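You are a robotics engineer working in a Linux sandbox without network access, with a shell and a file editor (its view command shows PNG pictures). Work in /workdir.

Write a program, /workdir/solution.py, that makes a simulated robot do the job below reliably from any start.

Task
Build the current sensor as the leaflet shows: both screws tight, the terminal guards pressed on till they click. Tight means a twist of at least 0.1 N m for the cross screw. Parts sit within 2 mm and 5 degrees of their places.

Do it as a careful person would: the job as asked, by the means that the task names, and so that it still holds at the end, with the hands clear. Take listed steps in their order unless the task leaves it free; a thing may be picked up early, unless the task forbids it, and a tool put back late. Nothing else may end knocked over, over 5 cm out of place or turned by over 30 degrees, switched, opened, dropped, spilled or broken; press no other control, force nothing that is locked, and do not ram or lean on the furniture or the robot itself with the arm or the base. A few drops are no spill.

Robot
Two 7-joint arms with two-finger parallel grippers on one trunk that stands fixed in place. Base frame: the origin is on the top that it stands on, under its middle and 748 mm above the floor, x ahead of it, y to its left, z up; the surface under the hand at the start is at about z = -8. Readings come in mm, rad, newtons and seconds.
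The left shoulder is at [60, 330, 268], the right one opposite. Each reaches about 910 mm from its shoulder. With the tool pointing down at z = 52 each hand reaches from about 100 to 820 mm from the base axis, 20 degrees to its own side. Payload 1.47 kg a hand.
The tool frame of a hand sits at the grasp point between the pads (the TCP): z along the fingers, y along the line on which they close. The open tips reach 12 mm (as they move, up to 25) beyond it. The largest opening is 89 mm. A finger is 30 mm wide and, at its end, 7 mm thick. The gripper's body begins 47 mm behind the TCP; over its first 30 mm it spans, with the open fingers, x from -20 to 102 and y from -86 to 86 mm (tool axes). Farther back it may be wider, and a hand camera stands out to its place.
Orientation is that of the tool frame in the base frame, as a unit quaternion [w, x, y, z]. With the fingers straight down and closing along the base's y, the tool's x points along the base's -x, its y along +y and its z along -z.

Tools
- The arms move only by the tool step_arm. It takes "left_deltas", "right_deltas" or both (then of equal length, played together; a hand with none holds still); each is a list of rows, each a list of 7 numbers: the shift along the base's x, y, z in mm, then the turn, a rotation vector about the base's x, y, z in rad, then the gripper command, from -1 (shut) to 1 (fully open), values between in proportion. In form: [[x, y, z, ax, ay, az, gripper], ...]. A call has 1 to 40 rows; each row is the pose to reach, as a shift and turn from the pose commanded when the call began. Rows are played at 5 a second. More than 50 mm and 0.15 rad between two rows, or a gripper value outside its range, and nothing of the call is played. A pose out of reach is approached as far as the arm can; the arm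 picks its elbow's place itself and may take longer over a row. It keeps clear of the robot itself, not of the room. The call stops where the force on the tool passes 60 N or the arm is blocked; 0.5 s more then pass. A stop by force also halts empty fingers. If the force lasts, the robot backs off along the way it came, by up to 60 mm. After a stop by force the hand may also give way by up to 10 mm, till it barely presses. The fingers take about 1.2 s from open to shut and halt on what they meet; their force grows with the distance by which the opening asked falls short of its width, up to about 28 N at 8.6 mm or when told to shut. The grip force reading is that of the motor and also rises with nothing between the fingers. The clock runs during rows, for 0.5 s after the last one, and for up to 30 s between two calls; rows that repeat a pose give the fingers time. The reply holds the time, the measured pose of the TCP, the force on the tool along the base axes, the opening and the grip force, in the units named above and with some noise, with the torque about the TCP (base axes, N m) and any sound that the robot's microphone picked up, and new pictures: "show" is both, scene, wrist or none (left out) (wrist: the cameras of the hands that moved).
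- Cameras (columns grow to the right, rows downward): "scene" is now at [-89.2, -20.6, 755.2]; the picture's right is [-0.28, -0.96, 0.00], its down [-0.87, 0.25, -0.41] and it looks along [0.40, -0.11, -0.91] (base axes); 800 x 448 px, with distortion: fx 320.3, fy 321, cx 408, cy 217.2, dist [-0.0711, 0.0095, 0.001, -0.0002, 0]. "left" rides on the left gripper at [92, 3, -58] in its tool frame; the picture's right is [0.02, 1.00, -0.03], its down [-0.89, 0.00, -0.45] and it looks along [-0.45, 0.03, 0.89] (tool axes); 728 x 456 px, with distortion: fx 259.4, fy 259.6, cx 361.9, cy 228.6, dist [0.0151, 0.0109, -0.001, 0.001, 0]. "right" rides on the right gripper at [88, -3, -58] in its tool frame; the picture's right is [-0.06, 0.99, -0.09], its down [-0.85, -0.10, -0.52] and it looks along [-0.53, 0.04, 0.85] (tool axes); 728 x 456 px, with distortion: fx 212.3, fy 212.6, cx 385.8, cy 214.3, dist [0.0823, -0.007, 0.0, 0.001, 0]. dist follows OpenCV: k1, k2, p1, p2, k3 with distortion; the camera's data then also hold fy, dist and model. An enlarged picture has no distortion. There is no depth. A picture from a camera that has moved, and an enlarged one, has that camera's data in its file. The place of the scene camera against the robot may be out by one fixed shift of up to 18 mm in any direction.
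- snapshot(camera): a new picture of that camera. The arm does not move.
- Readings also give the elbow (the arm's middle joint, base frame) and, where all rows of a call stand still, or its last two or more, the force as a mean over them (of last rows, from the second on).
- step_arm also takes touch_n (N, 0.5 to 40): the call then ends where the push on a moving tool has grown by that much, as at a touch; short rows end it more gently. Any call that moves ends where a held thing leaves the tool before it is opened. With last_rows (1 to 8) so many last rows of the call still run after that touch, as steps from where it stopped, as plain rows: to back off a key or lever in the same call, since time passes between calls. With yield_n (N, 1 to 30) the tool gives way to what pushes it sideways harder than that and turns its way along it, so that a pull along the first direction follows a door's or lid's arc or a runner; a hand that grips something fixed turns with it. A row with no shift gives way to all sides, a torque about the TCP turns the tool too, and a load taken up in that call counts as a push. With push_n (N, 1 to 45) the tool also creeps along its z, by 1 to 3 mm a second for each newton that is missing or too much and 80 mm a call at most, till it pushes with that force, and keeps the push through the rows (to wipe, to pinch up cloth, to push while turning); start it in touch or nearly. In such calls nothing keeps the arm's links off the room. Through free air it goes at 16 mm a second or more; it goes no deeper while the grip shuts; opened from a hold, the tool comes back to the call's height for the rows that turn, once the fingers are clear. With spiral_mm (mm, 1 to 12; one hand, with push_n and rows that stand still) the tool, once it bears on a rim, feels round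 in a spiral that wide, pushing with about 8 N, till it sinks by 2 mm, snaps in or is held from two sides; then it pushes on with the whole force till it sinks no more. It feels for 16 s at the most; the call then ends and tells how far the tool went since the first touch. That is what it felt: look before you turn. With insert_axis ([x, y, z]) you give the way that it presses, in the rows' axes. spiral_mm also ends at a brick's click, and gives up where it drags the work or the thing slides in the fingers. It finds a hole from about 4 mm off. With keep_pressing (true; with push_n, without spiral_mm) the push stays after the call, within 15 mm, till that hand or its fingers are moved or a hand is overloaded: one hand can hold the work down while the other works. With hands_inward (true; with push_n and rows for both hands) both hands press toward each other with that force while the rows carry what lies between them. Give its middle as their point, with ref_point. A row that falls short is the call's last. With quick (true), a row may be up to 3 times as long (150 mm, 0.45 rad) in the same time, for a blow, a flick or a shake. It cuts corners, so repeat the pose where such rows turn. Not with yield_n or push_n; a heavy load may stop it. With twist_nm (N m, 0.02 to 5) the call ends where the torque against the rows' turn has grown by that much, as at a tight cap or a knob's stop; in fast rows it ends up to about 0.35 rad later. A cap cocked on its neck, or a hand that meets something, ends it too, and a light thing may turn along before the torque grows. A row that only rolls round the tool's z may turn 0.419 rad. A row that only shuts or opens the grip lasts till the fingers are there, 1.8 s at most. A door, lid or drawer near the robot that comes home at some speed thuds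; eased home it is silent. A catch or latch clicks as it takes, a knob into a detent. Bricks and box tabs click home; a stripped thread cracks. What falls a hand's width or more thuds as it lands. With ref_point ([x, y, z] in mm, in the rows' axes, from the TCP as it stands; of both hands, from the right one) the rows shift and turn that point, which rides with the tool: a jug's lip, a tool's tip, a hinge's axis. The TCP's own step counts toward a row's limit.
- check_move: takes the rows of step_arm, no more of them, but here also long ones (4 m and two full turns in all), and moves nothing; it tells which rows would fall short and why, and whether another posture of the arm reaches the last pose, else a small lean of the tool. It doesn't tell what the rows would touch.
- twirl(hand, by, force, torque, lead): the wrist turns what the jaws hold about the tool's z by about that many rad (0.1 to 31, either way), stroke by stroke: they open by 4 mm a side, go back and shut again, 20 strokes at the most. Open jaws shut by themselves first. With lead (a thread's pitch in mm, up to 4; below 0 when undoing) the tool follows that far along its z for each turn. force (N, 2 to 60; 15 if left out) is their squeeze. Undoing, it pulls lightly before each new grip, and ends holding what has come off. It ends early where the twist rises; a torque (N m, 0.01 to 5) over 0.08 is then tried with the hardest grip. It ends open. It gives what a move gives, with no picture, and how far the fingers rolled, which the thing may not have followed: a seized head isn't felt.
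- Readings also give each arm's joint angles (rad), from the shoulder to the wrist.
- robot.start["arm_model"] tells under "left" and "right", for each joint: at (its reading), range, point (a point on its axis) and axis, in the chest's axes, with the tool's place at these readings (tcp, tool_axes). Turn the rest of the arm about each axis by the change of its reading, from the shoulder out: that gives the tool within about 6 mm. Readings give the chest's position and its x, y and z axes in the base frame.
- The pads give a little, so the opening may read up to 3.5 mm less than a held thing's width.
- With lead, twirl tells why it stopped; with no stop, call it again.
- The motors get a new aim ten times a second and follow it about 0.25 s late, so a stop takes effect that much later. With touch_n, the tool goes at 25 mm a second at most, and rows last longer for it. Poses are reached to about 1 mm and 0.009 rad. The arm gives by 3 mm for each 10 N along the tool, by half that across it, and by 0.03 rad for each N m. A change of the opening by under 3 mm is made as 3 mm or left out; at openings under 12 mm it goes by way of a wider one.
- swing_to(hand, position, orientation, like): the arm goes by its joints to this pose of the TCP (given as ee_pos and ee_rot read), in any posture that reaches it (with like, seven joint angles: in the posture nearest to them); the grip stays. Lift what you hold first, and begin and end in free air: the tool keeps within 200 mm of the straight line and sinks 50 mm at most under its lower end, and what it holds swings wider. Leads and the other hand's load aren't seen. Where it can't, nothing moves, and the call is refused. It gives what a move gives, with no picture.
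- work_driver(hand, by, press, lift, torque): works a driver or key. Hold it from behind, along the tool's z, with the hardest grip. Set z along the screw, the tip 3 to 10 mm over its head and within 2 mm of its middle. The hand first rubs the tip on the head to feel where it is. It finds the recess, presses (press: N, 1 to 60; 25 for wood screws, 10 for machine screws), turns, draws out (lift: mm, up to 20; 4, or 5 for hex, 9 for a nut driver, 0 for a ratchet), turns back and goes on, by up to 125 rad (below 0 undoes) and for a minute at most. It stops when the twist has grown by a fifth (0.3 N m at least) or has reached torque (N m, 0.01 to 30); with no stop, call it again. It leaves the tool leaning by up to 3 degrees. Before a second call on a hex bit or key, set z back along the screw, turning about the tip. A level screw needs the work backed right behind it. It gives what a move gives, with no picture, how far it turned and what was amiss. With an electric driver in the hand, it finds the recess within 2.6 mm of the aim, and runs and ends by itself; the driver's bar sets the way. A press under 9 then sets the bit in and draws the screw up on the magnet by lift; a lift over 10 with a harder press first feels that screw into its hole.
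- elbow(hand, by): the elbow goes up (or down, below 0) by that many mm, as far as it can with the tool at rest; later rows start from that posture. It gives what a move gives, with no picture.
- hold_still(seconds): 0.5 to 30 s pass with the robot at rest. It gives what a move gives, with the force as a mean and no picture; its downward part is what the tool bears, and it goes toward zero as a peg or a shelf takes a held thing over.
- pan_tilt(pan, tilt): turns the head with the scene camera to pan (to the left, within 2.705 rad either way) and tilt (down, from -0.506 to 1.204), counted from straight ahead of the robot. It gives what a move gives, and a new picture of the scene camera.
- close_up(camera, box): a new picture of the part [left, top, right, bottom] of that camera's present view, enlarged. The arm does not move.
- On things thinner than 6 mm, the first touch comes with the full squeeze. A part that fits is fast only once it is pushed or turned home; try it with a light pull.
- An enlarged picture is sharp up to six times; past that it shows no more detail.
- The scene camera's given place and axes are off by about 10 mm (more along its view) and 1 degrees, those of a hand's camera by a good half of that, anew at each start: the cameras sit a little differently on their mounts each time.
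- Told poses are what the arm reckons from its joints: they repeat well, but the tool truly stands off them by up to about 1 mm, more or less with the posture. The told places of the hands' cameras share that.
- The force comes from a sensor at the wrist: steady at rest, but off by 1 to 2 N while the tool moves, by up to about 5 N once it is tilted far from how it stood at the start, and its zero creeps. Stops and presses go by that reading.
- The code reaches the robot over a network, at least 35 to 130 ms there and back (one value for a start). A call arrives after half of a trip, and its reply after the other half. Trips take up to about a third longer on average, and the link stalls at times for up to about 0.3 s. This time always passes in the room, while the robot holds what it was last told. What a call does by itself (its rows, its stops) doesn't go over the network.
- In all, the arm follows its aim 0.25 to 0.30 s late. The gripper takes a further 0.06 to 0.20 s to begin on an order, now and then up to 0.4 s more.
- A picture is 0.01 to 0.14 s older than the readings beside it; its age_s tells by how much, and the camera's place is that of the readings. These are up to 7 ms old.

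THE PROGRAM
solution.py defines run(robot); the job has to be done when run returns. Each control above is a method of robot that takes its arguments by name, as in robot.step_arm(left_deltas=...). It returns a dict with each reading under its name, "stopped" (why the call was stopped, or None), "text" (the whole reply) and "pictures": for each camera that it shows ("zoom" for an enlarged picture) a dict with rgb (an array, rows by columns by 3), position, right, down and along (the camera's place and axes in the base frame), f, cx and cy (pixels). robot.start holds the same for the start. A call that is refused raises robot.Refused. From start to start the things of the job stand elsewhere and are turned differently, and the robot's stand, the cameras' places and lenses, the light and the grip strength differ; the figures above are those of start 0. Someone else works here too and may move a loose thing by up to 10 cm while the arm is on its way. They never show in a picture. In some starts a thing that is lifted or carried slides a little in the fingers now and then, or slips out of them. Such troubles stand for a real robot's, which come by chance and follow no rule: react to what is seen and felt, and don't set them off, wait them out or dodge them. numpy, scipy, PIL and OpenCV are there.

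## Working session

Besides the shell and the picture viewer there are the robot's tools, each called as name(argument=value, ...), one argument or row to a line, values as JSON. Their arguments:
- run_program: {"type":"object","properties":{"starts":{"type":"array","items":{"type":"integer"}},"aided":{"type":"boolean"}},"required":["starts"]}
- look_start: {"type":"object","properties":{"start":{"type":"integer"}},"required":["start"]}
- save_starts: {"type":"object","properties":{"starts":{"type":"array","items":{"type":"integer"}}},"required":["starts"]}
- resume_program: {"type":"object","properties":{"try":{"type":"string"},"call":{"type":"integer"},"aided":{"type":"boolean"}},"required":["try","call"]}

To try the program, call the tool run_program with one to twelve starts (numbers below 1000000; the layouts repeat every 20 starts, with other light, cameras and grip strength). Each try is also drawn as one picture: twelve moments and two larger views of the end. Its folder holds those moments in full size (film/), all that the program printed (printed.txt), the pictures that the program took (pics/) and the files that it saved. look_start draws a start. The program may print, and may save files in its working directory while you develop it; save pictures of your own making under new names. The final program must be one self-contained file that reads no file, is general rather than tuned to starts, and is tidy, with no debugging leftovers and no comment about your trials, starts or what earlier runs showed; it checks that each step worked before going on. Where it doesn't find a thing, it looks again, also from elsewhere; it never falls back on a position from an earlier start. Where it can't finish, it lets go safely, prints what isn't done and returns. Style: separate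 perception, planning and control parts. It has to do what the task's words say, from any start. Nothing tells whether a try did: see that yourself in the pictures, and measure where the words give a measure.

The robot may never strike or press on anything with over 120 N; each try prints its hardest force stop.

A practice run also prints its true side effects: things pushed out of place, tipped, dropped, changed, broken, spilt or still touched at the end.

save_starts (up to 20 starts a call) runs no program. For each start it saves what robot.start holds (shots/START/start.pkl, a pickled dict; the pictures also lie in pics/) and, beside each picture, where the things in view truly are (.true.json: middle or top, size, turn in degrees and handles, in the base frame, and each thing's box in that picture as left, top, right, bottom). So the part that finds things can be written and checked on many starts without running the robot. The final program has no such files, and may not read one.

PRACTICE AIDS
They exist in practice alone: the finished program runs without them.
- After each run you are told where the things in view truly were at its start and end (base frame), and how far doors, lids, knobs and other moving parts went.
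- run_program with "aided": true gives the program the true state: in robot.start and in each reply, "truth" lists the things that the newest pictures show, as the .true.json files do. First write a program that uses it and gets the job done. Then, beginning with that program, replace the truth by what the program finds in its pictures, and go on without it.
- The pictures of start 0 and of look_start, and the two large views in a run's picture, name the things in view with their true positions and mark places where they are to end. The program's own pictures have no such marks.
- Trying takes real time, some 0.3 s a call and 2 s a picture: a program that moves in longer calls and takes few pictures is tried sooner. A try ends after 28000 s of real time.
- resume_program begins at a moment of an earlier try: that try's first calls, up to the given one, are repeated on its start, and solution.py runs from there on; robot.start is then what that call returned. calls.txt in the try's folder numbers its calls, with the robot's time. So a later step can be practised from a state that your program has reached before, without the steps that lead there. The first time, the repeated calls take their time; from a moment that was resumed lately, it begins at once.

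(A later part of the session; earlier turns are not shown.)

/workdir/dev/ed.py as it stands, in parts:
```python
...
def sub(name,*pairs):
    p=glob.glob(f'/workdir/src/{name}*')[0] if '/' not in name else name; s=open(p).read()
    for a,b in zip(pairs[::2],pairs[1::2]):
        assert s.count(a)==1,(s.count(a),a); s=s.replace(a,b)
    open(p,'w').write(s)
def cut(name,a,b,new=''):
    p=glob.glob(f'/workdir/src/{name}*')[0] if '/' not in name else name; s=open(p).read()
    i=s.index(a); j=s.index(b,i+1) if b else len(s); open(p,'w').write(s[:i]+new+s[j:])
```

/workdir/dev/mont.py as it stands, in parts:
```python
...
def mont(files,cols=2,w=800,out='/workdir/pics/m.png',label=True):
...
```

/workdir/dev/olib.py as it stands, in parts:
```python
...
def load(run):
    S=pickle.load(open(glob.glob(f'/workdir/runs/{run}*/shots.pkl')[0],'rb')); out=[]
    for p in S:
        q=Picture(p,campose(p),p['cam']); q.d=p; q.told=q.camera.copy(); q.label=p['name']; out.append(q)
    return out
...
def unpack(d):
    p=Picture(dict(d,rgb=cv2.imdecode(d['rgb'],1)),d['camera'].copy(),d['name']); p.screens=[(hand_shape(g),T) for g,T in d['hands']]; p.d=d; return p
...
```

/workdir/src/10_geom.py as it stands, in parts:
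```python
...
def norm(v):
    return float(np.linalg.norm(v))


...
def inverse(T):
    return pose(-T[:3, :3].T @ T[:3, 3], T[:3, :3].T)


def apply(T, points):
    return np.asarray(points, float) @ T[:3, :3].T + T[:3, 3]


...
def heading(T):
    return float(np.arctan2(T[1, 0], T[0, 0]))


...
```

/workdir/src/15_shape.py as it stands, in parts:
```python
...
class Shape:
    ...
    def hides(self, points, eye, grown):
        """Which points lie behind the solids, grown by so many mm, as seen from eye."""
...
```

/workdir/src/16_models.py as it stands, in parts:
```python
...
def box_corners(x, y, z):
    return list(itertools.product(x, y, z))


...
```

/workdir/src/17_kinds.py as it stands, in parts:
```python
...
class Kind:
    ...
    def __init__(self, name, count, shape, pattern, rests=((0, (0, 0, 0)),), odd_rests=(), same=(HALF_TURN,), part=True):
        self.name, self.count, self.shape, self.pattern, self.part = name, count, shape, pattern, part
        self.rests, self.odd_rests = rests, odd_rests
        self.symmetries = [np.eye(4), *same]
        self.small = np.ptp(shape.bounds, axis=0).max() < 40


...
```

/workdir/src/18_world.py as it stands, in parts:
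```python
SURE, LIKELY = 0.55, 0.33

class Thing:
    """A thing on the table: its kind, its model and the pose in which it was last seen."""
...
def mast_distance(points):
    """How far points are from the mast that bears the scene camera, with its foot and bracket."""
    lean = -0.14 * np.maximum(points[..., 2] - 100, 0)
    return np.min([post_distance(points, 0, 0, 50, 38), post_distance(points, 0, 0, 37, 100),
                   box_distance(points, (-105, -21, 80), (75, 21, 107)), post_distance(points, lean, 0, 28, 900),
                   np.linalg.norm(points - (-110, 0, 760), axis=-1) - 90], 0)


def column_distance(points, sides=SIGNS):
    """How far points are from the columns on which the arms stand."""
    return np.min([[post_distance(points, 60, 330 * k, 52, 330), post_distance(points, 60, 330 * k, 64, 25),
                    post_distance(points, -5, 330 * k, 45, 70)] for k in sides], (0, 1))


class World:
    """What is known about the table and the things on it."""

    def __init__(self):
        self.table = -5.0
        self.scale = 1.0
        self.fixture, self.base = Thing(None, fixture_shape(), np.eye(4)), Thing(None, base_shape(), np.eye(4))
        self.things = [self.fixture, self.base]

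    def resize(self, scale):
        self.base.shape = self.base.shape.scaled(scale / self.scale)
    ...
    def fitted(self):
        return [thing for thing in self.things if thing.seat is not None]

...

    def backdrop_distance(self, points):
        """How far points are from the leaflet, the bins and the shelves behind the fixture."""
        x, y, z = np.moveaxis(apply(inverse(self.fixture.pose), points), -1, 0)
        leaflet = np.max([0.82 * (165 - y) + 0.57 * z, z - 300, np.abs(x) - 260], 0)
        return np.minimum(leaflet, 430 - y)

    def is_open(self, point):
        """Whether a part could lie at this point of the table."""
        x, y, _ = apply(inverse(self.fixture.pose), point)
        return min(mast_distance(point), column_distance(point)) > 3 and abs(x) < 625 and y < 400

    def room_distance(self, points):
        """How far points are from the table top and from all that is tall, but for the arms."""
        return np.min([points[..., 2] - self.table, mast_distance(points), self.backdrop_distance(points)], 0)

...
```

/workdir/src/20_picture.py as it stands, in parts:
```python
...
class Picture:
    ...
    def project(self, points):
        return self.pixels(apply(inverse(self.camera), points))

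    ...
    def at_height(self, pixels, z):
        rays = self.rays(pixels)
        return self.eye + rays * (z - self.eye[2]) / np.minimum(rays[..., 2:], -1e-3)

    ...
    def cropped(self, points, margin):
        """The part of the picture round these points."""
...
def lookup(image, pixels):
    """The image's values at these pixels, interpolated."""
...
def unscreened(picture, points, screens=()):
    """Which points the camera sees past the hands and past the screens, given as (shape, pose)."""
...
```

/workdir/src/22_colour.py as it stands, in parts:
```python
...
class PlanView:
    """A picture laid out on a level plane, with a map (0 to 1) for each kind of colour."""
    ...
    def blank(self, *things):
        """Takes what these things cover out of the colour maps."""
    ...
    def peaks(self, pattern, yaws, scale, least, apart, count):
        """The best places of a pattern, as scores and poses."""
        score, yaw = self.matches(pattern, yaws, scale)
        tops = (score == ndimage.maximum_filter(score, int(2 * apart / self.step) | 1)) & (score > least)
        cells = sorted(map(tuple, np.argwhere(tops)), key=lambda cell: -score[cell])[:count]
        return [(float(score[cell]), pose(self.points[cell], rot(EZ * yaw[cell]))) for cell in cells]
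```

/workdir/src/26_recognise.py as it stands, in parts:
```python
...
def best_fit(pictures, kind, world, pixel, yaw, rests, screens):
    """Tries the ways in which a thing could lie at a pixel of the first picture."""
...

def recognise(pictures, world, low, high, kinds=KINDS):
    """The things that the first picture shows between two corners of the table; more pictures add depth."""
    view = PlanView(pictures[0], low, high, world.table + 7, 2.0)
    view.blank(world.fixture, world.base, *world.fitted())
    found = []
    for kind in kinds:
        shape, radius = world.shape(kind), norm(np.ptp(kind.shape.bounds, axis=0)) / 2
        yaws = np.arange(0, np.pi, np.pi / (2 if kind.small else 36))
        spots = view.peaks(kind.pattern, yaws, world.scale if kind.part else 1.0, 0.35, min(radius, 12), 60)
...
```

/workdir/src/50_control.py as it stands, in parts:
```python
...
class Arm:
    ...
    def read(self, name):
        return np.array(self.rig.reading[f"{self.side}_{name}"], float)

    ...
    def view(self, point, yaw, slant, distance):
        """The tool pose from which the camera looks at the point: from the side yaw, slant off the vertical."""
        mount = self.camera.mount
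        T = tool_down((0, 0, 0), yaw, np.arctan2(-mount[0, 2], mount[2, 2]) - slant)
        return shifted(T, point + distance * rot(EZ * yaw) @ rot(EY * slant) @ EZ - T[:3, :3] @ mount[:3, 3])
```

```bash
cd /workdir && cat src/40_kinematics.py src/42_ways.py src/50_control.py
```

```text
# ----------------------------------------------------------------------------------------------
# Planning: arm postures and free ways
# ----------------------------------------------------------------------------------------------

class Chain:
    """The kinematics of one arm; all methods work on many postures at once."""

    def __init__(self, reading, side):
        model = reading["arm_model"][side]
        chest = pose(reading["chest position"], np.array(reading["chest axes"]).T)
        self.rest = np.array(model["at"])
        self.low, self.high = np.array(model["range"]).T
        self.points = apply(chest, model["point"])
        self.axes = unit(np.array(model["axis"]) @ chest[:3, :3].T)
        axes = Rotation.from_matrix(np.array(model["tool_axes"]).T).as_matrix()
        self.tool = chest @ pose(model["tcp"], axes)
        self.shoulder = self.points[0]
        self.crosses = np.array([np.cross(np.eye(3), a) for a in self.axes])

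    def forward(self, q):
        """Tool poses, joint points and joint axes."""
        q = np.atleast_2d(q) - self.rest
        R, t = np.tile(np.eye(3), (len(q), 1, 1)), np.zeros((len(q), 3))
        points, axes = [], []
        for i, K in enumerate(self.crosses):
            points.append(R @ self.points[i] + t)
            axes.append(R @ self.axes[i])
            angle = q[:, i, None, None]
            R = R @ (np.eye(3) + np.sin(angle) * K + (1 - np.cos(angle)) * (K @ K))
            t = points[-1] - R @ self.points[i]
        T = np.tile(np.eye(4), (len(q), 1, 1))
        T[:, :3, :3], T[:, :3, 3] = R, t
        return T @ self.tool, np.stack(points, 1), np.stack(axes, 1)

    def solve(self, targets, seeds, rounds=25, margin=0.06):
        """Postures near the seeds for the target poses, and which of them get there."""
        q = np.array(np.atleast_2d(seeds), float)
        low, high = self.low + margin, self.high - margin
        free = np.ones(q.shape)
        for k in range(rounds + 1):
            T, points, axes = self.forward(q)
            spin = Rotation.from_matrix(targets[..., :3, :3] @ T[:, :3, :3].transpose(0, 2, 1)).as_rotvec()
            error = np.hstack([(targets[..., :3, 3] - T[:, :3, 3]) / 250, spin])
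            there = np.abs(error).max(1) < 1e-3
            if k == rounds or there.all():
                return q, there
            J = np.concatenate([np.cross(axes, T[:, None, :3, 3] - points) / 250, axes], 2) * free[..., None]
            step = (J @ np.linalg.solve(J.transpose(0, 2, 1) @ J + 1e-3 * np.eye(6), error[..., None]))[..., 0]
            q += step / np.maximum(np.abs(step).max(1, keepdims=True) / 0.6, 1)
            free = np.where((q < low) | (q > high), 0.05, 1.0)
            q = np.clip(q, low, high)
def surface_points(box, spacing):
    axes = [np.linspace(a, b, int(np.ceil((b - a) / spacing)) + 1) for a, b in box]
    grid = np.array(box_corners(*axes))
    low, high = np.transpose(box)
    return grid[((grid == low) | (grid == high)).any(1)]


@functools.lru_cache(None)
def hand_points(gap, spacing=34.0):
    return np.vstack([surface_points(box, spacing) for box in hand_boxes(gap)])


def carried(poses, points):
    """The points, given in the tool frame, for each of the tool poses."""
    poses = np.reshape(poses, (-1, 4, 4))
    return points @ poses[:, :3, :3].transpose(0, 2, 1) + poses[:, None, :3, 3]


def blend(start, end, step=40.0, spin=0.14, extra_turn=0.0):
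    """Poses in even steps from start (left out) to end; extra_turn is added to the turn about the vertical."""
    w, *_, z = Rotation.from_matrix(end[:3, :3] @ start[:3, :3].T).as_quat(scalar_first=True)
    twist = wrap(2 * np.arctan2(z, w))
    lean = rotvec(rot(-twist * EZ) @ end[:3, :3] @ start[:3, :3].T)
    twist += extra_turn
    shift = end[:3, 3] - start[:3, 3]
    count = int(max(norm(shift) / step, np.hypot(twist, norm(lean)) / spin)) + 1
    return [pose(start[:3, 3] + f * shift, rot(f * twist * EZ) @ rot(f * lean) @ start[:3, :3])
            for f in np.arange(1, count + 1) / count]


class Planner:
    """Finds postures and free ways for one arm."""

    EASY = np.array([0.7, -0.2, -0.3, 2.2, -0.1, 1.0, 0.0])
    WEIGHTS = np.array([0.25, 0.3, 0.25, 0.1, 0.2, 0.1, 0.06])
    SEEDS = np.array([(q1, -0.3, q3, 2.4, q5, q6, q7) for q1, q3 in ((-0.6, 0), (0.6, 0), (1.8, 0), (1.5, -1), (0, 1))
                      for q5, q6 in ((0, 1), (1.6, 1.2), (-1.6, 1.2), (0, -0.7), (2.9, -0.7), (-2.9, -0.7))
                      for q7 in (-1.6, 1.6)])
    RADII = np.array([70, 68, 62, 66, 66, 54, 48, 46, 46, 46, 58, 46, 44, 42])
    MARGIN = 12.0

    def __init__(self, chain, world):
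        self.chain, self.world = chain, world
        self.side = int(np.sign(chain.shoulder[1]))
        self.hand = hand_points(FULL_GAP)
        self.skip = ()
        self.other = np.zeros((0, 4))

    def links(self, q):
        """Tool poses and the centres of balls that cover the links."""
        T, points, axes = self.chain.forward(q)
        shoulder, top, elbow, wrist, flange = (points[:, i] for i in (1, 2, 3, 4, 6))
        forearm = axes[:, 4] * np.sign(((wrist - elbow) * axes[:, 4]).sum(1, keepdims=True))
        balls = [shoulder + f * (top - shoulder) for f in (0, 0.3, 0.6, 0.85)] + [elbow]
        balls += [wrist - d * forearm for d in (280, 225, 170, 115, 60, 0)]
        return T, np.stack(balls + [flange - d * T[:, :3, 2] for d in (105, 60, 15)], 1)

    def body(self, q):
        """The whole arm in one posture as balls (centre, radius), for the other arm to keep clear of."""
        T, balls = self.links(q)
        hand = np.array([(0, 0, -110, 62), (0, 45, -45, 48), (0, -45, -45, 48), (0, 0, 0, 50), (80, 0, -80, 42)])
        return np.vstack([np.column_stack([balls[0], self.RADII]),
                          np.column_stack([apply(T[0], hand[:, :3]), hand[:, 3]])])

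    def from_other(self, points):
        gaps = cdist(points.reshape(-1, 3), self.other[:, :3]) - self.other[:, 3]
        return gaps.min(1, initial=1e3).reshape(points.shape[:-1])

    def arm_room(self, q):
        """For each posture, the least distance of the links from the room, the other arm and the own hand."""
        T, balls = self.links(q)
        outer = np.min([self.world.room_distance(balls), balls[..., 2] - self.world.table - 35,
                        self.from_other(balls), column_distance(balls, [-self.side])], 0) - self.RADII
        wrist = column_distance(balls[:, 7:], [self.side]) - self.RADII[7:] + 6
        hand = carried(T, self.hand[::3])
        own = np.linalg.norm(hand[:, :, None] - balls[:, None, :9], axis=3) - self.RADII[:9]
        return np.min([outer.min(1), wrist.min(1), own.min((1, 2))], 0)

    def hand_room(self, poses):
        """For each tool pose, the least distance of the hand and its load from anything else."""
        points = carried(poses, self.hand)
        return np.minimum(self.world.distance(points, self.skip), self.from_other(points)).min(1)

    def strain(self, q):
        """How awkward postures are."""
        spare = np.minimum(q - self.chain.low, self.chain.high - q)
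        return ((q - self.EASY) ** 2 * self.WEIGHTS + 3 * np.maximum(1 - spare / 0.4, 0) ** 2).sum(-1)

    def postures(self, poses):
        """Postures for the first pose from which the tool gets through the others, and their strains; best first."""
        q, there = self.chain.solve(poses[-1], self.SEEDS)
        q, strain = q[there], np.zeros(there.sum())
        for T in poses[::-1]:
            if len(q):
                q, there = self.chain.solve(T, q, 8)
                there &= self.arm_room(q) > 4
                q, strain = q[there], np.maximum(strain, self.strain(q))[there]
        order = np.argsort(strain)
        return q[order], strain[order]

    def follow(self, q, poses):
        """The postures in which the arm passes the poses, or None if it can't."""
        path = [q]
        for T in poses:
            solved, there = self.chain.solve(T, path[-1], 6, 0.03)
            if not there[0] or np.abs(solved[0] - path[-1]).max() > 0.6:
                return None
            path.append(solved[0])
        room = self.arm_room(path)
        return np.array(path[1:]) if room.min() > min(2, room[0] - 2) else None

    def routes(self, start, end):
        """Free ways of the tool, each up, across and down, the low and direct ones first."""
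        ends = np.array([start, end])
        need = np.minimum(self.hand_room(ends) - 1, self.MARGIN)
        heights = carried(ends, self.hand)[..., 2].min(1) - self.world.table
        twist = wrap(heading(end @ inverse(start)))
        for extra_turn in (0, -2 * np.pi * np.sign(twist)):
            for detour in (None, (300, 150 * self.side)):
                for level in (0, 25, 45, 60, 80, 110, 160, 230):
                    first, last = (shifted(T, EZ * max(level - h, 0)) for T, h in zip(ends, heights))
                    across = blend(first, last, 20 if detour else 40, 0.07 if detour else 0.14, extra_turn)
                    if detour:
                        bow = np.append(detour - (first[:2, 3] + last[:2, 3]) / 2, 0)
                        across = [shifted(T, bow * np.sin(np.pi * k / len(across))) for k, T in enumerate(across, 1)]
                    way = [start, *blend(start, first), *across, *blend(last, end)]
                    fine = np.array([T for a, b in zip(way, way[1:]) for T in blend(a, b, 14, 0.1)])
                    away = np.linalg.norm(fine[:, None, :3, 3] - ends[:, :3, 3], axis=2)
                    if (self.hand_room(fine) > np.minimum((need + 0.1 * np.maximum(away - 30, 0)).min(1),
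                                                          self.MARGIN)).all():
                        yield [T for a, b in zip(way, way[1:]) for T in blend(a, b, 45, 0.145)]
                        break

    def swing_is_free(self, a, b, need):
        """Whether the straight way between two postures is free and keeps close to the tool's straight line."""
        q = np.linspace(a, b, int(np.abs(b - a).max() / 0.08) + 3)
        T = self.chain.forward(q)[0]
        places = T[:, :3, 3]
        stray = cdist(places, np.linspace(places[0], places[-1], 20)).min(1).max()
        if stray > 160 or places[:, 2].min() < min(places[[0, -1], 2]) - 35:
            return False
        room = self.arm_room(q)
        return room.min() > min(8, room[0] - 1, room[-1] - 1) and self.hand_room(T).min() > need

    def swings(self, start, goal, random):
        """Postures that lead from start to goal by straight ways of the joints, or None."""
        need = min(2 * self.MARGIN, *self.hand_room(self.chain.forward([start, goal])[0]) - 3)
        trees = [[start]], [[goal]]
        if self.swing_is_free(start, goal, need):
            return [goal]
        for k in range(250):
            middle = start + random.uniform(0, 1, 7) * (goal - start)
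            middle += random.uniform(0, 0.6) * (self.EASY - middle) + random.normal(0, 0.25 + k / 400, 7)
            middle = np.clip(middle, self.chain.low + 0.15, self.chain.high - 0.15)
            if self.arm_room(middle)[0] < 20 or self.hand_room(self.chain.forward(middle)[0])[0] < 50:
                continue
            links = []
            for tree in trees:
                nearest = sorted(tree, key=lambda path: len(path) + norm(path[-1] - middle))[:3]
                link = next((path for path in nearest if self.swing_is_free(path[-1], middle, need)), None)
                if link:
                    links.append(link)
                    tree.append(link + [middle])
            if len(links) == 2:
                return links[0][1:] + [middle] + links[1][::-1]
        return None
# ----------------------------------------------------------------------------------------------
# Control: arms and cameras
# ----------------------------------------------------------------------------------------------

class Trouble(Exception):
    """A step did not work."""


class Unreachable(Trouble):
    """The arm found no way to a pose."""


class Rig:
    """The robot with its newest readings."""

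    def __init__(self, robot, world):
        self.robot, self.reading = robot, robot.start
        self.random = np.random.default_rng(0)
        self.arms = [Arm(self, side, world) for side in ("left", "right")]
        self.scene = Camera(self, "scene", robot.start["pictures"]["scene"])

    def call(self, control, **arguments):
        try:
            reply = getattr(self.robot, control)(**arguments)
        except self.robot.Refused as refusal:
            raise Unreachable(f"{control} was refused: {refusal}") from refusal
        if "left_ee_pos" in reply:
            self.reading = reply
        return reply

    def turn_head(self, pan, tilt_down):
        self.scene.told = told_pose(self.call("pan_tilt", pan=pan, tilt=tilt_down)["pictures"]["scene"])


def told_pose(data):
    axes = Rotation.from_matrix(np.column_stack([data["right"], data["down"], data["along"]]))
    return pose(data["position"], axes.as_matrix())


class Camera:
    """A camera, fixed or on an arm, and the error of its told pose."""

    def __init__(self, rig, name, data, arm=None):
        self.rig, self.name, self.arm = rig, name, arm
        self.lens = Picture(data, np.eye(4), name)
        self.told = inverse(self.carrier) @ told_pose(data)
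        self.error = np.eye(4)

    @property
    def carrier(self):
        return self.arm.pose if self.arm else np.eye(4)

    @property
    def mount(self):
        return self.told @ self.error

    def picture(self, data):
        picture = Picture(data, told_pose(data) @ self.error, self.name)
        picture.screens = [(hand_shape(round(arm.gap)), arm.pose) for arm in self.rig.arms]
        return picture

    def whole(self):
        return self.picture(self.rig.call("snapshot", camera=self.name)["pictures"][self.name])

    def part(self, middle, zoom):
        """An enlarged picture round a pixel of the whole view."""
        half = self.lens.size / 2 / np.clip(zoom, 1, 6)
        middle = np.clip(middle, half, self.lens.size - half)
        box = np.round([*(middle - half), *(middle + half)]).astype(int).tolist()
        return self.picture(self.rig.call("close_up", camera=self.name, box=box)["pictures"]["zoom"])

    def close_up(self, points, margin=0.0):
        """An enlarged picture of these points and of so many mm round them."""
        local = apply(inverse(self.carrier @ self.mount), np.atleast_2d(points))
        pixels = self.lens.pixels(local[:, None] + margin * np.array([EX, -EX, EY, -EY])).reshape(-1, 2)
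        pixels = np.clip(pixels, 0, self.lens.size)
        low, high = pixels.min(0), pixels.max(0)
        return self.part((low + high) / 2, (self.lens.size / (high - low + 1)).min())

    def mosaic(self, points, zoom):
        """One large picture of the area that these points cover, pieced together from enlarged ones."""
        pixels = self.lens.pixels(apply(inverse(self.carrier @ self.mount), points))
        pixels = pixels[self.lens.contains(pixels)]
        tile, low, high = self.lens.size / zoom, pixels.min(0), pixels.max(0)
        counts = np.ceil((high - low + 1) / (0.85 * tile))
        cell = (high - low + 1) / counts
        tiles = [self.part(low + (index + 0.5) * cell, zoom) for index in np.unique((pixels - low) // cell, axis=0)]
        return pieced(tiles, self.whole())


class Arm:
    """One arm with its gripper, its camera and what it holds."""

    def __init__(self, rig, side, world):
        self.rig, self.side, self.world = rig, side, world
        self.camera = Camera(rig, side, rig.reading["pictures"][side], self)
        self._planner = Planner(Chain(rig.reading, side), world)
        self.opening = FULL_GAP
        self.load = self.load_pose = None

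    def read(self, name):
        return np.array(self.rig.reading[f"{self.side}_{name}"], float)

    @property
    def pose(self):
        return pose(self.read("ee_pos"), Rotation.from_quat(self.read("ee_rot"), scalar_first=True).as_matrix())

    @property
    def joints(self):
        return self.read("joint angles")

    @property
    def gap(self):
        return float(self.read("finger_gap"))

    @property
    def other(self):
        return next(arm for arm in self.rig.arms if arm is not self)

    @property
    def planner(self):
        """The arm's planner, brought up to date with the opening, the load and the other arm."""
        planner = self._planner
        planner.hand, planner.skip = hand_points(round(self.gap)), (self.load,)
        if self.load:
            box = np.transpose(self.load.shape.bounds)
            planner.hand = np.vstack([planner.hand, apply(self.load_pose, surface_points(box, 15))])
        planner.other = self.other._planner.body(self.other.joints)
        return planner

    def rows(self, poses, start):
        rows, spin = [], np.zeros(3)
        for T in poses:
            shift, short = difference(start, T)
            spin = min((short + k * 2 * np.pi * unit(short) for k in (0, -1, 1)), key=lambda v, last=spin: norm(v - last))
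            rows.append([*shift.tolist(), *spin.tolist(), float(np.clip(2 * self.opening / FULL_GAP - 1, -1, 1))])
        return {f"{self.side}_deltas": rows}

    def play(self, poses, **options):
        """Moves through the poses, one row each; tells why it stopped early, or None."""
        start = self.pose
        for k in range(0, len(poses), 40):
            chunk = poses[k:k + 40]
            stopped = self.rig.call("step_arm", **self.rows(chunk, start), **options)["stopped"]
            if stopped:
                return stopped
            start = chunk[-1]
        return None

    def move(self, target, step=30.0, **options):
        return self.play(blend(self.pose, target, step), **options)

    def shift(self, shift, step=30.0, **options):
        return self.move(shifted(self.pose, shift), step, **options)

    def rest(self, rows=2):
        self.play([self.pose] * rows)

    def grip(self, opening):
        if opening != self.opening:
            self.opening = opening
            self.rest()

    def reaches(self, poses):
        """Whether the robot itself finds all these poses in reach."""
        thinned = poses[::-1][::len(poses) // 40 + 1][::-1]
        return "fall short" not in self.rig.call("check_move", **self.rows(thinned, self.pose))["text"]

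    def travel(self, target, onward=()):
        """Goes through free air to the target, in a posture that also reaches the onward poses."""
        planner = self.planner
        ahead = [T for a, b in zip([target, *onward], onward) for T in blend(a, b, 40, 0.25)]
        postures, strains = planner.postures([target, *ahead])
        for way in planner.routes(self.pose, target):
            path = planner.follow(self.joints, way + ahead)
            if path is None or planner.strain(path[len(way) - 1:]).max() > min(strains, default=np.inf) + 1.5:
                continue
            if self.reaches(way + ahead):
                return self.pass_through(way)
        for posture in postures[np.argsort(strains + 0.2 * np.abs(postures - self.joints).sum(1))][:3]:
            try:
                self.swing_above(target, posture)
            except Unreachable:
                continue
            way = blend(self.pose, target)
            if self.reaches(way + ahead):
                return self.pass_through(way)
        raise Unreachable(f"the {self.side} arm finds no way to {target[:3, 3].round()}")

    def pass_through(self, way):
        stopped = self.play(way)
        shift, spin = difference(self.pose, way[-1])
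        if stopped or norm(shift) > 6 or norm(spin) > 0.05:
            raise Unreachable(f"the {self.side} arm did not get through: {stopped}")

    def airy(self, T, posture):
        """The way up from a pose to where the hand has room to swing, and the posture there."""
        planner, way = self.planner, [T]
        while planner.hand_room(way[-1])[0] < 70 and len(way) < 8:
            path = planner.follow(posture, [shifted(way[-1], 25 * EZ)])
            if path is None or np.diff(planner.hand_room([way[-1], shifted(way[-1], 25 * EZ)]))[0] < -1:
                break
            way, posture = way + [shifted(way[-1], 25 * EZ)], path[0]
        return way, posture

    def swing_above(self, target, posture):
        """Changes the posture by the joints and ends above the target."""
        way, _ = self.airy(self.pose, self.joints)
        if len(way) > 1:
            self.pass_through(way[1:])
        stations = self.planner.swings(self.joints, self.airy(target, posture)[1], self.rig.random)
        if stations is None:
            raise Unreachable(f"the {self.side} arm has no room to change its posture")
        for q in stations:
            T = self._planner.chain.forward(q)[0][0]
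            quaternion = Rotation.from_matrix(T[:3, :3]).as_quat(scalar_first=True)
            reply = self.rig.call("swing_to", hand=self.side, position=T[:3, 3].tolist(),
                                  orientation=quaternion.tolist(), like=q.tolist())
            if reply["stopped"]:
                raise Trouble(f"the {self.side} arm was stopped: {reply['stopped']}")

    def park(self):
        """Takes the arm up and aside, out of the other's way and out of the scene camera's view."""
        home = tool_down((310, 410 * self._planner.side, 320), 0.0)
        if norm(self.pose[:3, 3] - home[:3, 3]) > 10:
            posture = self._planner.chain.solve(home, [1.3, -0.9, -1.1, 2.3, -0.7, 1.5, 0.6])[0][0]
            try:
                self.swing_above(home, posture)
            except Unreachable:
                self.travel(home)

    def view(self, point, yaw, slant, distance):
        """The tool pose from which the camera looks at the point: from the side yaw, slant off the vertical."""
        mount = self.camera.mount
        T = tool_down((0, 0, 0), yaw, np.arctan2(-mount[0, 2], mount[2, 2]) - slant)
        return shifted(T, point + distance * rot(EZ * yaw) @ rot(EY * slant) @ EZ - T[:3, :3] @ mount[:3, 3])
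```

```bash
cd /workdir && cat dev/dlib.py dev/olib.py dev/ed.py dev/mont.py dev/t14.py solution.py; ls runs | tail -30
```

```text
# development harness: loads src, logs calls, keeps pictures
import builtins,glob,os,pickle,time,traceback,sys
for _f in sorted(glob.glob('/workdir/src/[0-9]*.py')): exec(compile(open(_f).read(),_f,'exec'))
np.set_printoptions(precision=2,suppress=True,linewidth=220)
_log=open('log.txt','w')
def log(*a): builtins.print(*a,file=_log,flush=True)
class Spy:
    def __init__(s,robot): s._r=robot; s.start=robot.start; s.Refused=robot.Refused; s.n=0; s.truth={}; s.t0=time.time()
    def __getattr__(s,name):
        f=getattr(s._r,name)
        def g(**kw):
            s.n+=1; side='left' if 'left_deltas' in kw else 'right' if 'right_deltas' in kw else kw.get('hand')
            short={k:(f'{len(v)}x{np.array(v[-1])}' if k.endswith('deltas') else np.array(v) if isinstance(v,list) else v) for k,v in kw.items() if k!='orientation'}
            short=' '.join(f'{k}={v}' for k,v in short.items())
            try: r=f(**kw)
            except s.Refused as e: log(f'  #{s.n} {name} {short} REFUSED {e}'); raise
            if name=='check_move': log(f'  #{s.n} {name} {short} {r["text"][:200]}')
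            elif side and 't' in r:
                extra=r['text'].split('head pan, tilt')[-1].split('\n',1)[1:]
                log(f'  #{s.n} t{r["t"]} {name} {short} -> {r[side+"_ee_pos"]} F{r[side+"_ft_force"]} M{r[side+"_moment"]} g{r[side+"_finger_gap"]}', np.array(r[side+'_joint angles']) if name=='swing_to' else '', ' | '.join(extra).replace('\n',' | ').replace('the force on the tool changed by as much as was asked; the commanded pose now lies on the row\'s line, as far along as the tool got','TOUCH')[:400],*[f'{k}={r[k]}' for k in r if 'sound' in k or 'heard' in k])
            else: log(f'  #{s.n} {name} {short}')
            s.last=r
            return r
        return g
def pack(p,**kw): return dict(rgb=cv2.imencode('.png',p.rgb)[1],f=p.focal[0],fy=p.focal[1],cx=p.centre[0],cy=p.centre[1],dist=p.dist,camera=p.camera,name=p.name,hands=[(sh.gap,T) for sh,T in p.screens],**kw)
KEPT=[]; SPY=[]
def keep(pictures,label,**kw):
    for p in pictures: KEPT.append(pack(p,label=label,n=SPY[0].n,truth=SPY[0].last.get('truth'),**kw))
import pickle,os,sys,glob,time
sys.path.insert(0,'/workdir/dev')
for f in sorted(glob.glob('/workdir/src/[0-9]*.py')): exec(compile(open(f).read(),f,'exec'))
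from mont import mont
np.set_printoptions(precision=2,suppress=True,linewidth=200)
def campose(p): 
    U,_,V=np.linalg.svd(np.stack([p['right'],p['down'],p['along']],1)); return pose(p['position'],U@V)
def load(run):
    S=pickle.load(open(glob.glob(f'/workdir/runs/{run}*/shots.pkl')[0],'rb')); out=[]
    for p in S:
        q=Picture(p,campose(p),p['cam']); q.d=p; q.told=q.camera.copy(); q.label=p['name']; out.append(q)
    return out
def ortho(p,T,hx,hy,res=4,grid=10,gamma=1):
    xs=np.arange(-hx*res,hx*res+1)/res; ys=-np.arange(-hy*res,hy*res+1)/res
    G=np.stack([*np.meshgrid(xs,ys),np.zeros((len(ys),len(xs)))],-1)
    im=p.colours(apply(T,G))[:,:,::-1]; im=(255*(im/255.)**gamma).astype(np.uint8).copy()
    if grid:
        o=im.copy()
        for v in range(-int(hx//grid)*grid,int(hx)+1,grid):
            u=int((v+hx)*res); cv2.line(o,(u,0),(u,im.shape[0]),(0,255,255),1)
        for v in range(-int(hy//grid)*grid,int(hy)+1,grid):
            u=int((hy-v)*res); cv2.line(o,(0,u),(im.shape[1],u),(0,255,255),1)
        im=cv2.addWeighted(im,0.75,o,0.25,0)
        for v in range(-int(hx//grid)*grid,int(hx)+1,grid): cv2.putText(im,str(v),(int((v+hx)*res)-8,10),0,0.33,(0,0,255),1)
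        for v in range(-int(hy//grid)*grid,int(hy)+1,grid): cv2.putText(im,str(v),(0,int((hy-v)*res)+3),0,0.33,(0,0,255),1)
    return im
def draw(p,items,up=2,gamma=1,screens=()):
    im=cv2.resize((255*(p.rgb[:,:,::-1]/255.)**gamma).astype(np.uint8),None,fx=up,fy=up,interpolation=cv2.INTER_CUBIC)
    for k,(sh,T) in enumerate(items):
        P,_=visible_edges(p,sh,T,screens)
        for u in p.project(apply(T,P)): cv2.circle(im,tuple(np.round(((u+0.5)*up-0.5)*16).astype(int)),20,[(0,0,255),(0,255,255),(255,0,255),(255,255,0)][k%4],-1,cv2.LINE_AA,4)
    return im
def unpack(d):
    p=Picture(dict(d,rgb=cv2.imdecode(d['rgb'],1)),d['camera'].copy(),d['name']); p.screens=[(hand_shape(g),T) for g,T in d['hands']]; p.d=d; return p
log=print
import glob
def sub(name,*pairs):
    p=glob.glob(f'/workdir/src/{name}*')[0] if '/' not in name else name; s=open(p).read()
    for a,b in zip(pairs[::2],pairs[1::2]):
        assert s.count(a)==1,(s.count(a),a); s=s.replace(a,b)
    open(p,'w').write(s)
def cut(name,a,b,new=''):
    p=glob.glob(f'/workdir/src/{name}*')[0] if '/' not in name else name; s=open(p).read()
    i=s.index(a); j=s.index(b,i+1) if b else len(s); open(p,'w').write(s[:i]+new+s[j:])
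import sys,cv2,numpy as np
def mont(files,cols=2,w=800,out='/workdir/pics/m.png',label=True):
    ims=[]
    for f in files:
        im=cv2.imread(f) if isinstance(f,str) else f
        h=int(round(im.shape[0]*w/im.shape[1])); im=cv2.resize(im,(w,h),interpolation=cv2.INTER_AREA if w<im.shape[1] else cv2.INTER_CUBIC)
        if label and isinstance(f,str): cv2.putText(im,'/'.join(f.split('/')[-2:]),(4,14),0,0.45,(0,255,255),1)
        ims.append(im)
    H=max(i.shape[0] for i in ims)
    ims=[np.pad(i,((0,H-i.shape[0]),(0,0),(0,0))) for i in ims]
    while len(ims)%cols: ims.append(np.zeros_like(ims[0]))
    cv2.imwrite(out,np.vstack([np.hstack(ims[i:i+cols]) for i in range(0,len(ims),cols)]))
if __name__=='__main__':
    mont(sys.argv[3:],int(sys.argv[1]),int(sys.argv[2]))
exec(open('/workdir/dev/olib.py').read())
NAMES={'core':'steel core','bar':'copper bar','sensing block':'sensing block','board':'long circuit board','hood':'sensor hood','screw':'cross screw','terminal guard':'terminal guard','screwdriver':'cross screwdriver'}
from collections import defaultdict
TP=defaultdict(list);FP=defaultdict(list);MISS=defaultdict(list); bad=[]
def snap(p,c,text,t=None):
    q=p.cropped(np.array([c]),35 if t is None or t.kind.small else 85); im=draw(q,[(t.shape,t.pose)] if t else [],3); im=cv2.resize(im,(240,240),interpolation=cv2.INTER_AREA); cv2.putText(im,text,(2,12),0,0.42,(0,255,255),1); bad.append(im)
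for run in sorted(glob.glob('runs/008*')):
    D=pickle.load(open(f'{run}/survey.pkl','rb')); truth={(x['name'],tuple(x['centre'])):x for d in D for x in (d['truth'] or [])}
    for d in D:
        if d['label']!='mosaic' or (d['name']=='scene')!=(sys.argv[1]=='scene'): continue
        p=unpack(d); w=World(); w.resize(d['scale']); w.fixture.pose=d['fixture']; w.base.pose=d['base']; w.table=d['fixture'][2,3]-10
        t0=time.time(); c=d.get('tool',np.eye(4))[:2,3]
        lo,hi=((-80,-660),(700,660)) if p.name=='scene' else (c-(330,290),c+(250,290))
        F=recognise([p],w,lo,hi); dt=time.time()-t0; hit=set()
        for t in F:
            k=[k for k in truth if k[0]==NAMES.get(t.kind.name) and norm((np.array(k[1])-t.centre)[:2])<9]
            if not t.kind.part and t.kind is not DRIVER: k=[t.kind.name] if norm(apply(inverse(w.fixture.pose),t.centre)[:2]-{'bar rack':(-230,70),'board rack':(225,-25),'screw holder':(0,-120)}[t.kind.name])<6 else []
            (TP if k else FP)[t.kind.name].append(round(t.trust,2)); hit|=set(k)
            if (k and t.trust<0.42) or (not k and t.trust>0.42): snap(p,t.centre,f"{'TP' if k else 'FP'} {run[-3:]} {t.kind.name[:9]} {t.note[0]:.2f} {t.note[1]:.2f}",t)
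        for k in truth:
            c=np.array(k[1])
            if k[0] in NAMES.values() and k not in hit and p.contains(p.project(c),20) and (c[:2]>np.add(lo,20)).all() and (c[:2]<np.add(hi,-20)).all() and unscreened(p,c[None])[0] and p.colours(c).any(): MISS[k[0]].append(run[-3:]); snap(p,c,f'MISS {run[-3:]} {k[0]}')
    print(run[-3:],round(dt,1),end='; ')
print()
for k in KINDS: print(k.name,'TP',len(TP[k.name]),np.sort(TP[k.name])[:5],np.median(TP[k.name]),'FP',np.sort(FP[k.name])[::-1][:6])
print(dict(MISS)); mont(bad[:40],8,240)
exec(open('/workdir/dev/dlib.py').read())
def run(robot):
    robot=Spy(robot); SPY.append(robot); world=World(); rig=Rig(robot,world)
    try:
        rig.turn_head(0.0,1.15)
        T=find_fixture(rig.scene.whole(),world,(100,-550),(700,550),np.radians(np.arange(-180,0,4)),3)
        world.fixture.pose=world.base.pose=T
        for arm in sorted(rig.arms,key=lambda a:-abs(a.pose[1,3])): arm.park()
        for arm in rig.arms:
            calibrate_hand(arm,world); info=dict(error=arm.camera.error,fixture=world.fixture.pose,base=world.base.pose,scale=world.scale)
            side=arm._planner.side
            for P,yaw in (((330,330*side,0),0),((90,150*side,0),0.0)):
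                arm.travel(arm.view(np.array(P,float),yaw,0.3,340)); arm.rest(1)
                keep([arm.camera.whole()],'whole',tool=arm.pose,**info)
                for k in (-1,1): keep([arm.camera.close_up(apply(arm.pose,[(0,k*(arm.gap/2+3),tip_reach(arm.gap)-12)]),20)],'finger',tool=arm.pose,gap=arm.gap)
                g=np.array(box_corners(np.arange(-270,271,20),np.arange(-270,271,20),[0])); g=g[np.linalg.norm(g,axis=1)<(270 if P[0]>200 else 170)]+P
                keep([arm.camera.mosaic(g,3)],'mosaic',tool=arm.pose,**info)
                arm.grip(30 if P[0]>200 else FULL_GAP)
            arm.park()
        calibrate_scene(rig.scene,world)
        grid=np.array(box_corners(np.arange(-80,700,20),np.arange(-640,641,20),[0]))
        keep([rig.scene.mosaic(grid,4.5)],'mosaic',**info)
    except Exception: log(traceback.format_exc()); print('FAILED')
    pickle.dump(KEPT,open('survey.pkl','wb')); print('real',time.time()-robot.t0)
002_start14
004_start14
005_start14
006_start14
007_start16
007_start2
008_start100
008_start106
008_start109
008_start110
008_start112
008_start113
008_start117
008_start118
```

View /workdir/start0/pics/000_scene.png

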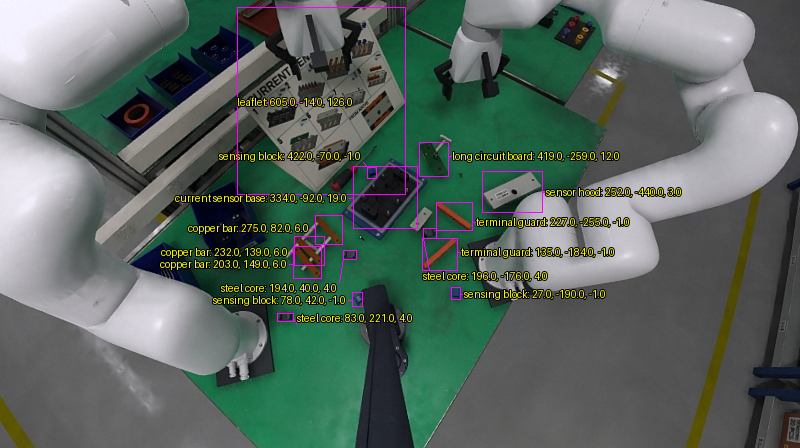

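```bash
cd /workdir && cat > dev/t15.py <<'E'
exec(open('/workdir/dev/olib.py').read())
ims=[]
for run in sorted(glob.glob('runs/008*'))[:4]:
    D=pickle.load(open(f'{run}/survey.pkl','rb'))
    d=[d for d in D if d['label']=='mosaic' and d['name']=='scene'][0]
    p=unpack(d); print(p.size)
    ims.append(p.rgb[:,:,::-1].copy())
mont(ims,2,900)
E
python3 dev/t15.py
```

```text
[2799 1379]
[2728 1371]
[2670 1353]
[3320 1551]
```

View /workdir/pics/m.png

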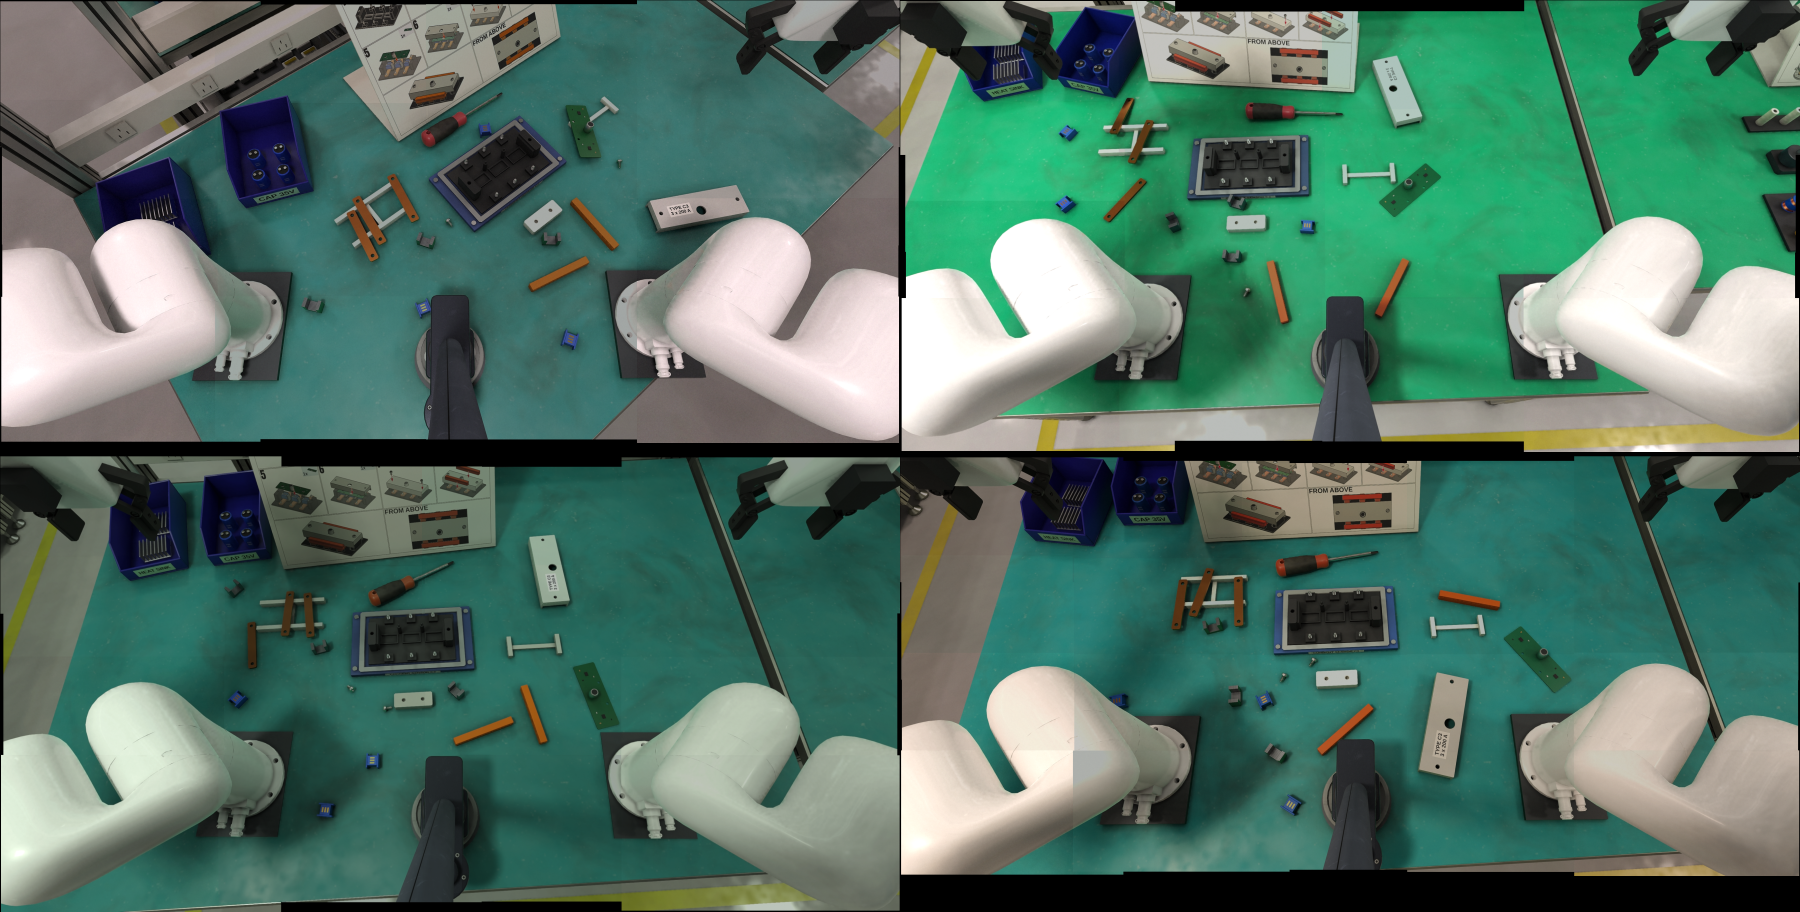

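```bash
cd /workdir/dev && cat > e1.py <<'E'
from ed import *
sub('18','''class World:
    """What is known''','''class Backdrop:
    """The leaflet, the bins and the shelves behind the fixture, as a field of distances in the fixture's frame."""

    STEP, NEAREST, SHELVES = 10.0, 130.0, 430.0
    X, Y, Z = np.arange(-750, 751, STEP), np.arange(-100, 451, STEP), np.arange(-10, 401, STEP)

    def __init__(self, front=165.0, bins=False):
        """For each x, front tells at which y the table ends being free, and bins whether a bin stands there."""
        depth = self.Y - np.broadcast_to(front, self.X.shape)[:, None]
        heights = np.where(np.reshape(bins, (-1, 1)), 100, np.minimum(1.5 * depth, 290))
        heights = np.where(self.Y >= self.SHELVES, 1e3, np.where(depth < 0, -99, heights))
        self.field = ndimage.distance_transform_edt(self.Z > heights[..., None], self.STEP) - 3

    def distance(self, points):
        cells = (np.reshape(points, (-1, 3)) - (self.X[0], self.Y[0], self.Z[0])) / self.STEP
        return ndimage.map_coordinates(self.field, cells.T, order=1, mode="nearest").reshape(np.shape(points)[:-1])


class World:
    """What is known''','''        self.things = [self.fixture, self.base]
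''','''        self.things = [self.fixture, self.base]
        self.backdrop = Backdrop()
''')
cut('18','    def backdrop_distance','    def room_distance','''    def backdrop_distance(self, points):
        return self.backdrop.distance(apply(inverse(self.fixture.pose), points))

    def is_open(self, point):
        """Whether a part could lie at this point of the table."""
        free = min(mast_distance(point), column_distance(point), self.backdrop_distance(point))
        return free > 3 and abs(apply(inverse(self.fixture.pose), point)[0]) < 620

''')
cut('26','def recognise',None,'''def examine(pictures, kind, world, spot, others):
    """The thing of this kind that best explains the pictures at a spot (a pose on the table)."""
    shape = world.shape(kind)
    radius = norm(np.ptp(shape.bounds, axis=0)) / 2
    crops = [p.cropped(spot[None, :3, 3], (1.6 if kind is DRIVER else 1.1) * radius + 16) for p in pictures]
    screens = [t.screen for t in others if norm(t.centre - spot[:3, 3]) < t.radius + radius
               and (t.kind is None or kind.small and not t.kind.small)]
    pixel = crops[0].project(spot[:3, 3])
    fit = best_fit(crops, kind, world, pixel, heading(spot), kind.rests, screens)
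    thing = Thing(kind, shape, fit.pose, fit.support)
    if thing.trust < CERTAIN and kind.odd_rests:
        fit = best_fit(crops, kind, world, pixel, heading(spot), kind.odd_rests, screens)
        if fit.support - ODD_REST_DOUBT > thing.trust:
            thing = Thing(kind, shape, fit.pose, fit.support - ODD_REST_DOUBT)
    return thing


def covered(points, thing, eye):
    """The share of the points that lie within the thing's outline as seen from eye."""
    back = inverse(thing.pose)
    return thing.shape.hides(apply(back, eye + 2 * (points - eye)), apply(back, eye), 1.5).mean()


def without_doubles(things, eye):
    """Of things that claim the same patch of a picture, keeps the likelier."""
    kept = []
    for thing in sorted(things, key=lambda t: t.trust + 0.1 * (not t.kind.small), reverse=True):
        rivals = [t for t in kept if thing.trust < CERTAIN or t.kind.colour == thing.kind.colour]
        if all(covered(apply(thing.pose, thing.shape.points[::3]), t, eye) < 0.55 for t in rivals):
            kept.append(thing)
    return kept


def recognise(view, world, kinds=KINDS):
    """The loose things that a plan view shows."""
    picture, found = view.picture, []
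    view.blank(world.fixture, world.base, *world.fitted())
    for kind in kinds:
        yaws = np.arange(0, np.pi, np.pi / (2 if kind.small else 36))
        tries = 3 * kind.count + 2
        for score, spot in view.peaks(kind.pattern, yaws, world.scale if kind.part else 1.0, 0.35, 10, 60):
            point = spot[None, :3, 3]
            sure = [t for t in found if t.trust > (SURE if t.kind.colour != kind.colour or t.kind is kind else CERTAIN)]
            taken = any(covered(point, t, picture.eye) for t in sure if kind.small or t.kind.colour == kind.colour)
            if tries and not taken and world.is_open(point[0]) and unscreened(picture, point)[0]:
                tries -= 1
                thing = examine([picture], kind, world, spot, [world.fixture, world.base, *sure])
                thing.note = score, thing.trust  # DEV
                thing.trust *= min(score + 0.35, 1)
                found.append(thing)
    return without_doubles([thing for thing in found if thing.trust > LIKELY], picture.eye)


def find_backdrop(view, world):
    """Makes out where the bare mat ends behind the fixture."""
    ys = Backdrop.Y[Backdrop.Y >= Backdrop.NEAREST]
    points = apply(world.fixture.pose, np.reshape(box_corners(Backdrop.X, ys, [-PLATE_THICKNESS]), (-1, len(ys), 3)))
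    cells = (view.picture.at_height(view.picture.project(points), view.z) - view.points[0, 0])[..., :2] / view.step
    inside = ((cells > 0) & (cells < view.shown.shape[::-1])).all(-1)
    taken = (lookup(np.where(view.shown, view.maps["other"], 1), cells) > 0.5) | ~inside
    taken = np.pad(ndimage.binary_fill_holes(taken), ((0, 0), (0, 9)), constant_values=True)
    bulky = ndimage.binary_dilation(ndimage.binary_opening(taken, np.ones((8, 8))), iterations=4, mask=taken)
    first_cell = bulky.argmax(1)
    blue = np.pad(lookup(view.maps["blue"], cells), ((0, 0), (0, 20)))
    bins = np.take_along_axis(blue, first_cell[:, None] + np.arange(6), 1).mean(1) > 0.3
    return Backdrop(ys[0] + (first_cell - 0.5) * Backdrop.STEP, bins)
''')
sub('18','SURE, LIKELY = 0.55, 0.33','CERTAIN, SURE, LIKELY, ODD_REST_DOUBT = 0.68, 0.55, 0.33, 0.12')
sub('17','''        self.symmetries =''','''        self.colour = pattern[0][0]
        self.symmetries =''')
sub('/workdir/dev/t14.py','F=recognise([p],w,lo,hi);','''v=PlanView(p,lo,hi,w.table+7,2.0)
        if p.name=='scene': w.backdrop=BD[run]=find_backdrop(v,w); im=v.rgb[:,:,::-1].copy(); im[w.backdrop_distance(v.points-5*EZ)<0]*=(0.6,0.6,1); im[w.backdrop_distance(v.points+70*EZ)<0]+=(0,0,80); BIM.append(np.ascontiguousarray(np.rot90(np.clip(im,0,255).astype(np.uint8))[:,::-1]))
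        else: w.backdrop=pickle.load(open('/tmp/bd.pkl','rb'))[run]
        F=recognise(v,w);''','bad=[]','bad=[];BD={};BIM=[]',"print(dict(MISS));","if BD: pickle.dump(BD,open('/tmp/bd.pkl','wb')); mont(BIM,4,480,'/workdir/pics/b.png')\nprint(dict(MISS));")
E
python3 e1.py && cd .. && time python3 dev/t14.py scene
```

```text
100 12.0; 106 12.2; 109 11.2; 110 12.6; 112 12.8; 113 13.1; 117 12.7; 118 12.2; 
bar rack TP 8 [0.63 0.63 0.67 0.71 0.73] 0.72 FP [0.41 0.35]
board rack TP 8 [0.51 0.55 0.76 0.77 0.83] 0.8 FP [0.35 0.35]
screw holder TP 8 [0.59 0.63 0.64 0.64 0.74] 0.69 FP [0.41 0.38 0.36 0.36 0.34 0.34]
screwdriver TP 3 [0.34 0.45 0.59] 0.45 FP [0.59 0.52 0.48 0.45]
hood TP 7 [0.89 0.92 0.93 0.95 0.95] 0.95 FP []
board TP 7 [0.73 0.76 0.79 0.81 0.82] 0.81 FP [0.86]
terminal guard TP 14 [0.67 0.69 0.75 0.76 0.77] 0.79 FP [0.53 0.53]
bar TP 19 [0.74 0.76 0.8  0.87 0.88] 0.92 FP [0.87 0.84 0.81 0.8  0.76 0.72]
sensing block TP 24 [0.63 0.7  0.72 0.72 0.74] 0.81 FP []
core TP 24 [0.74 0.78 0.81 0.83 0.83] 0.855 FP [0.53 0.52 0.52 0.5  0.5  0.49]
screw TP 15 [0.55 0.58 0.58 0.6  0.62] 0.67 FP [0.67 0.59 0.58 0.48 0.46 0.46]
{'copper bar': ['106', '109', '109', '110', '117'], 'long circuit board': ['106'], 'cross screw': ['106'], 'cross screwdriver': ['109'], 'terminal guard': ['110', '112'], 'sensor hood': ['117']}
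real	1m40.485s
user	1m40.092s
sys	0m0.312s
```

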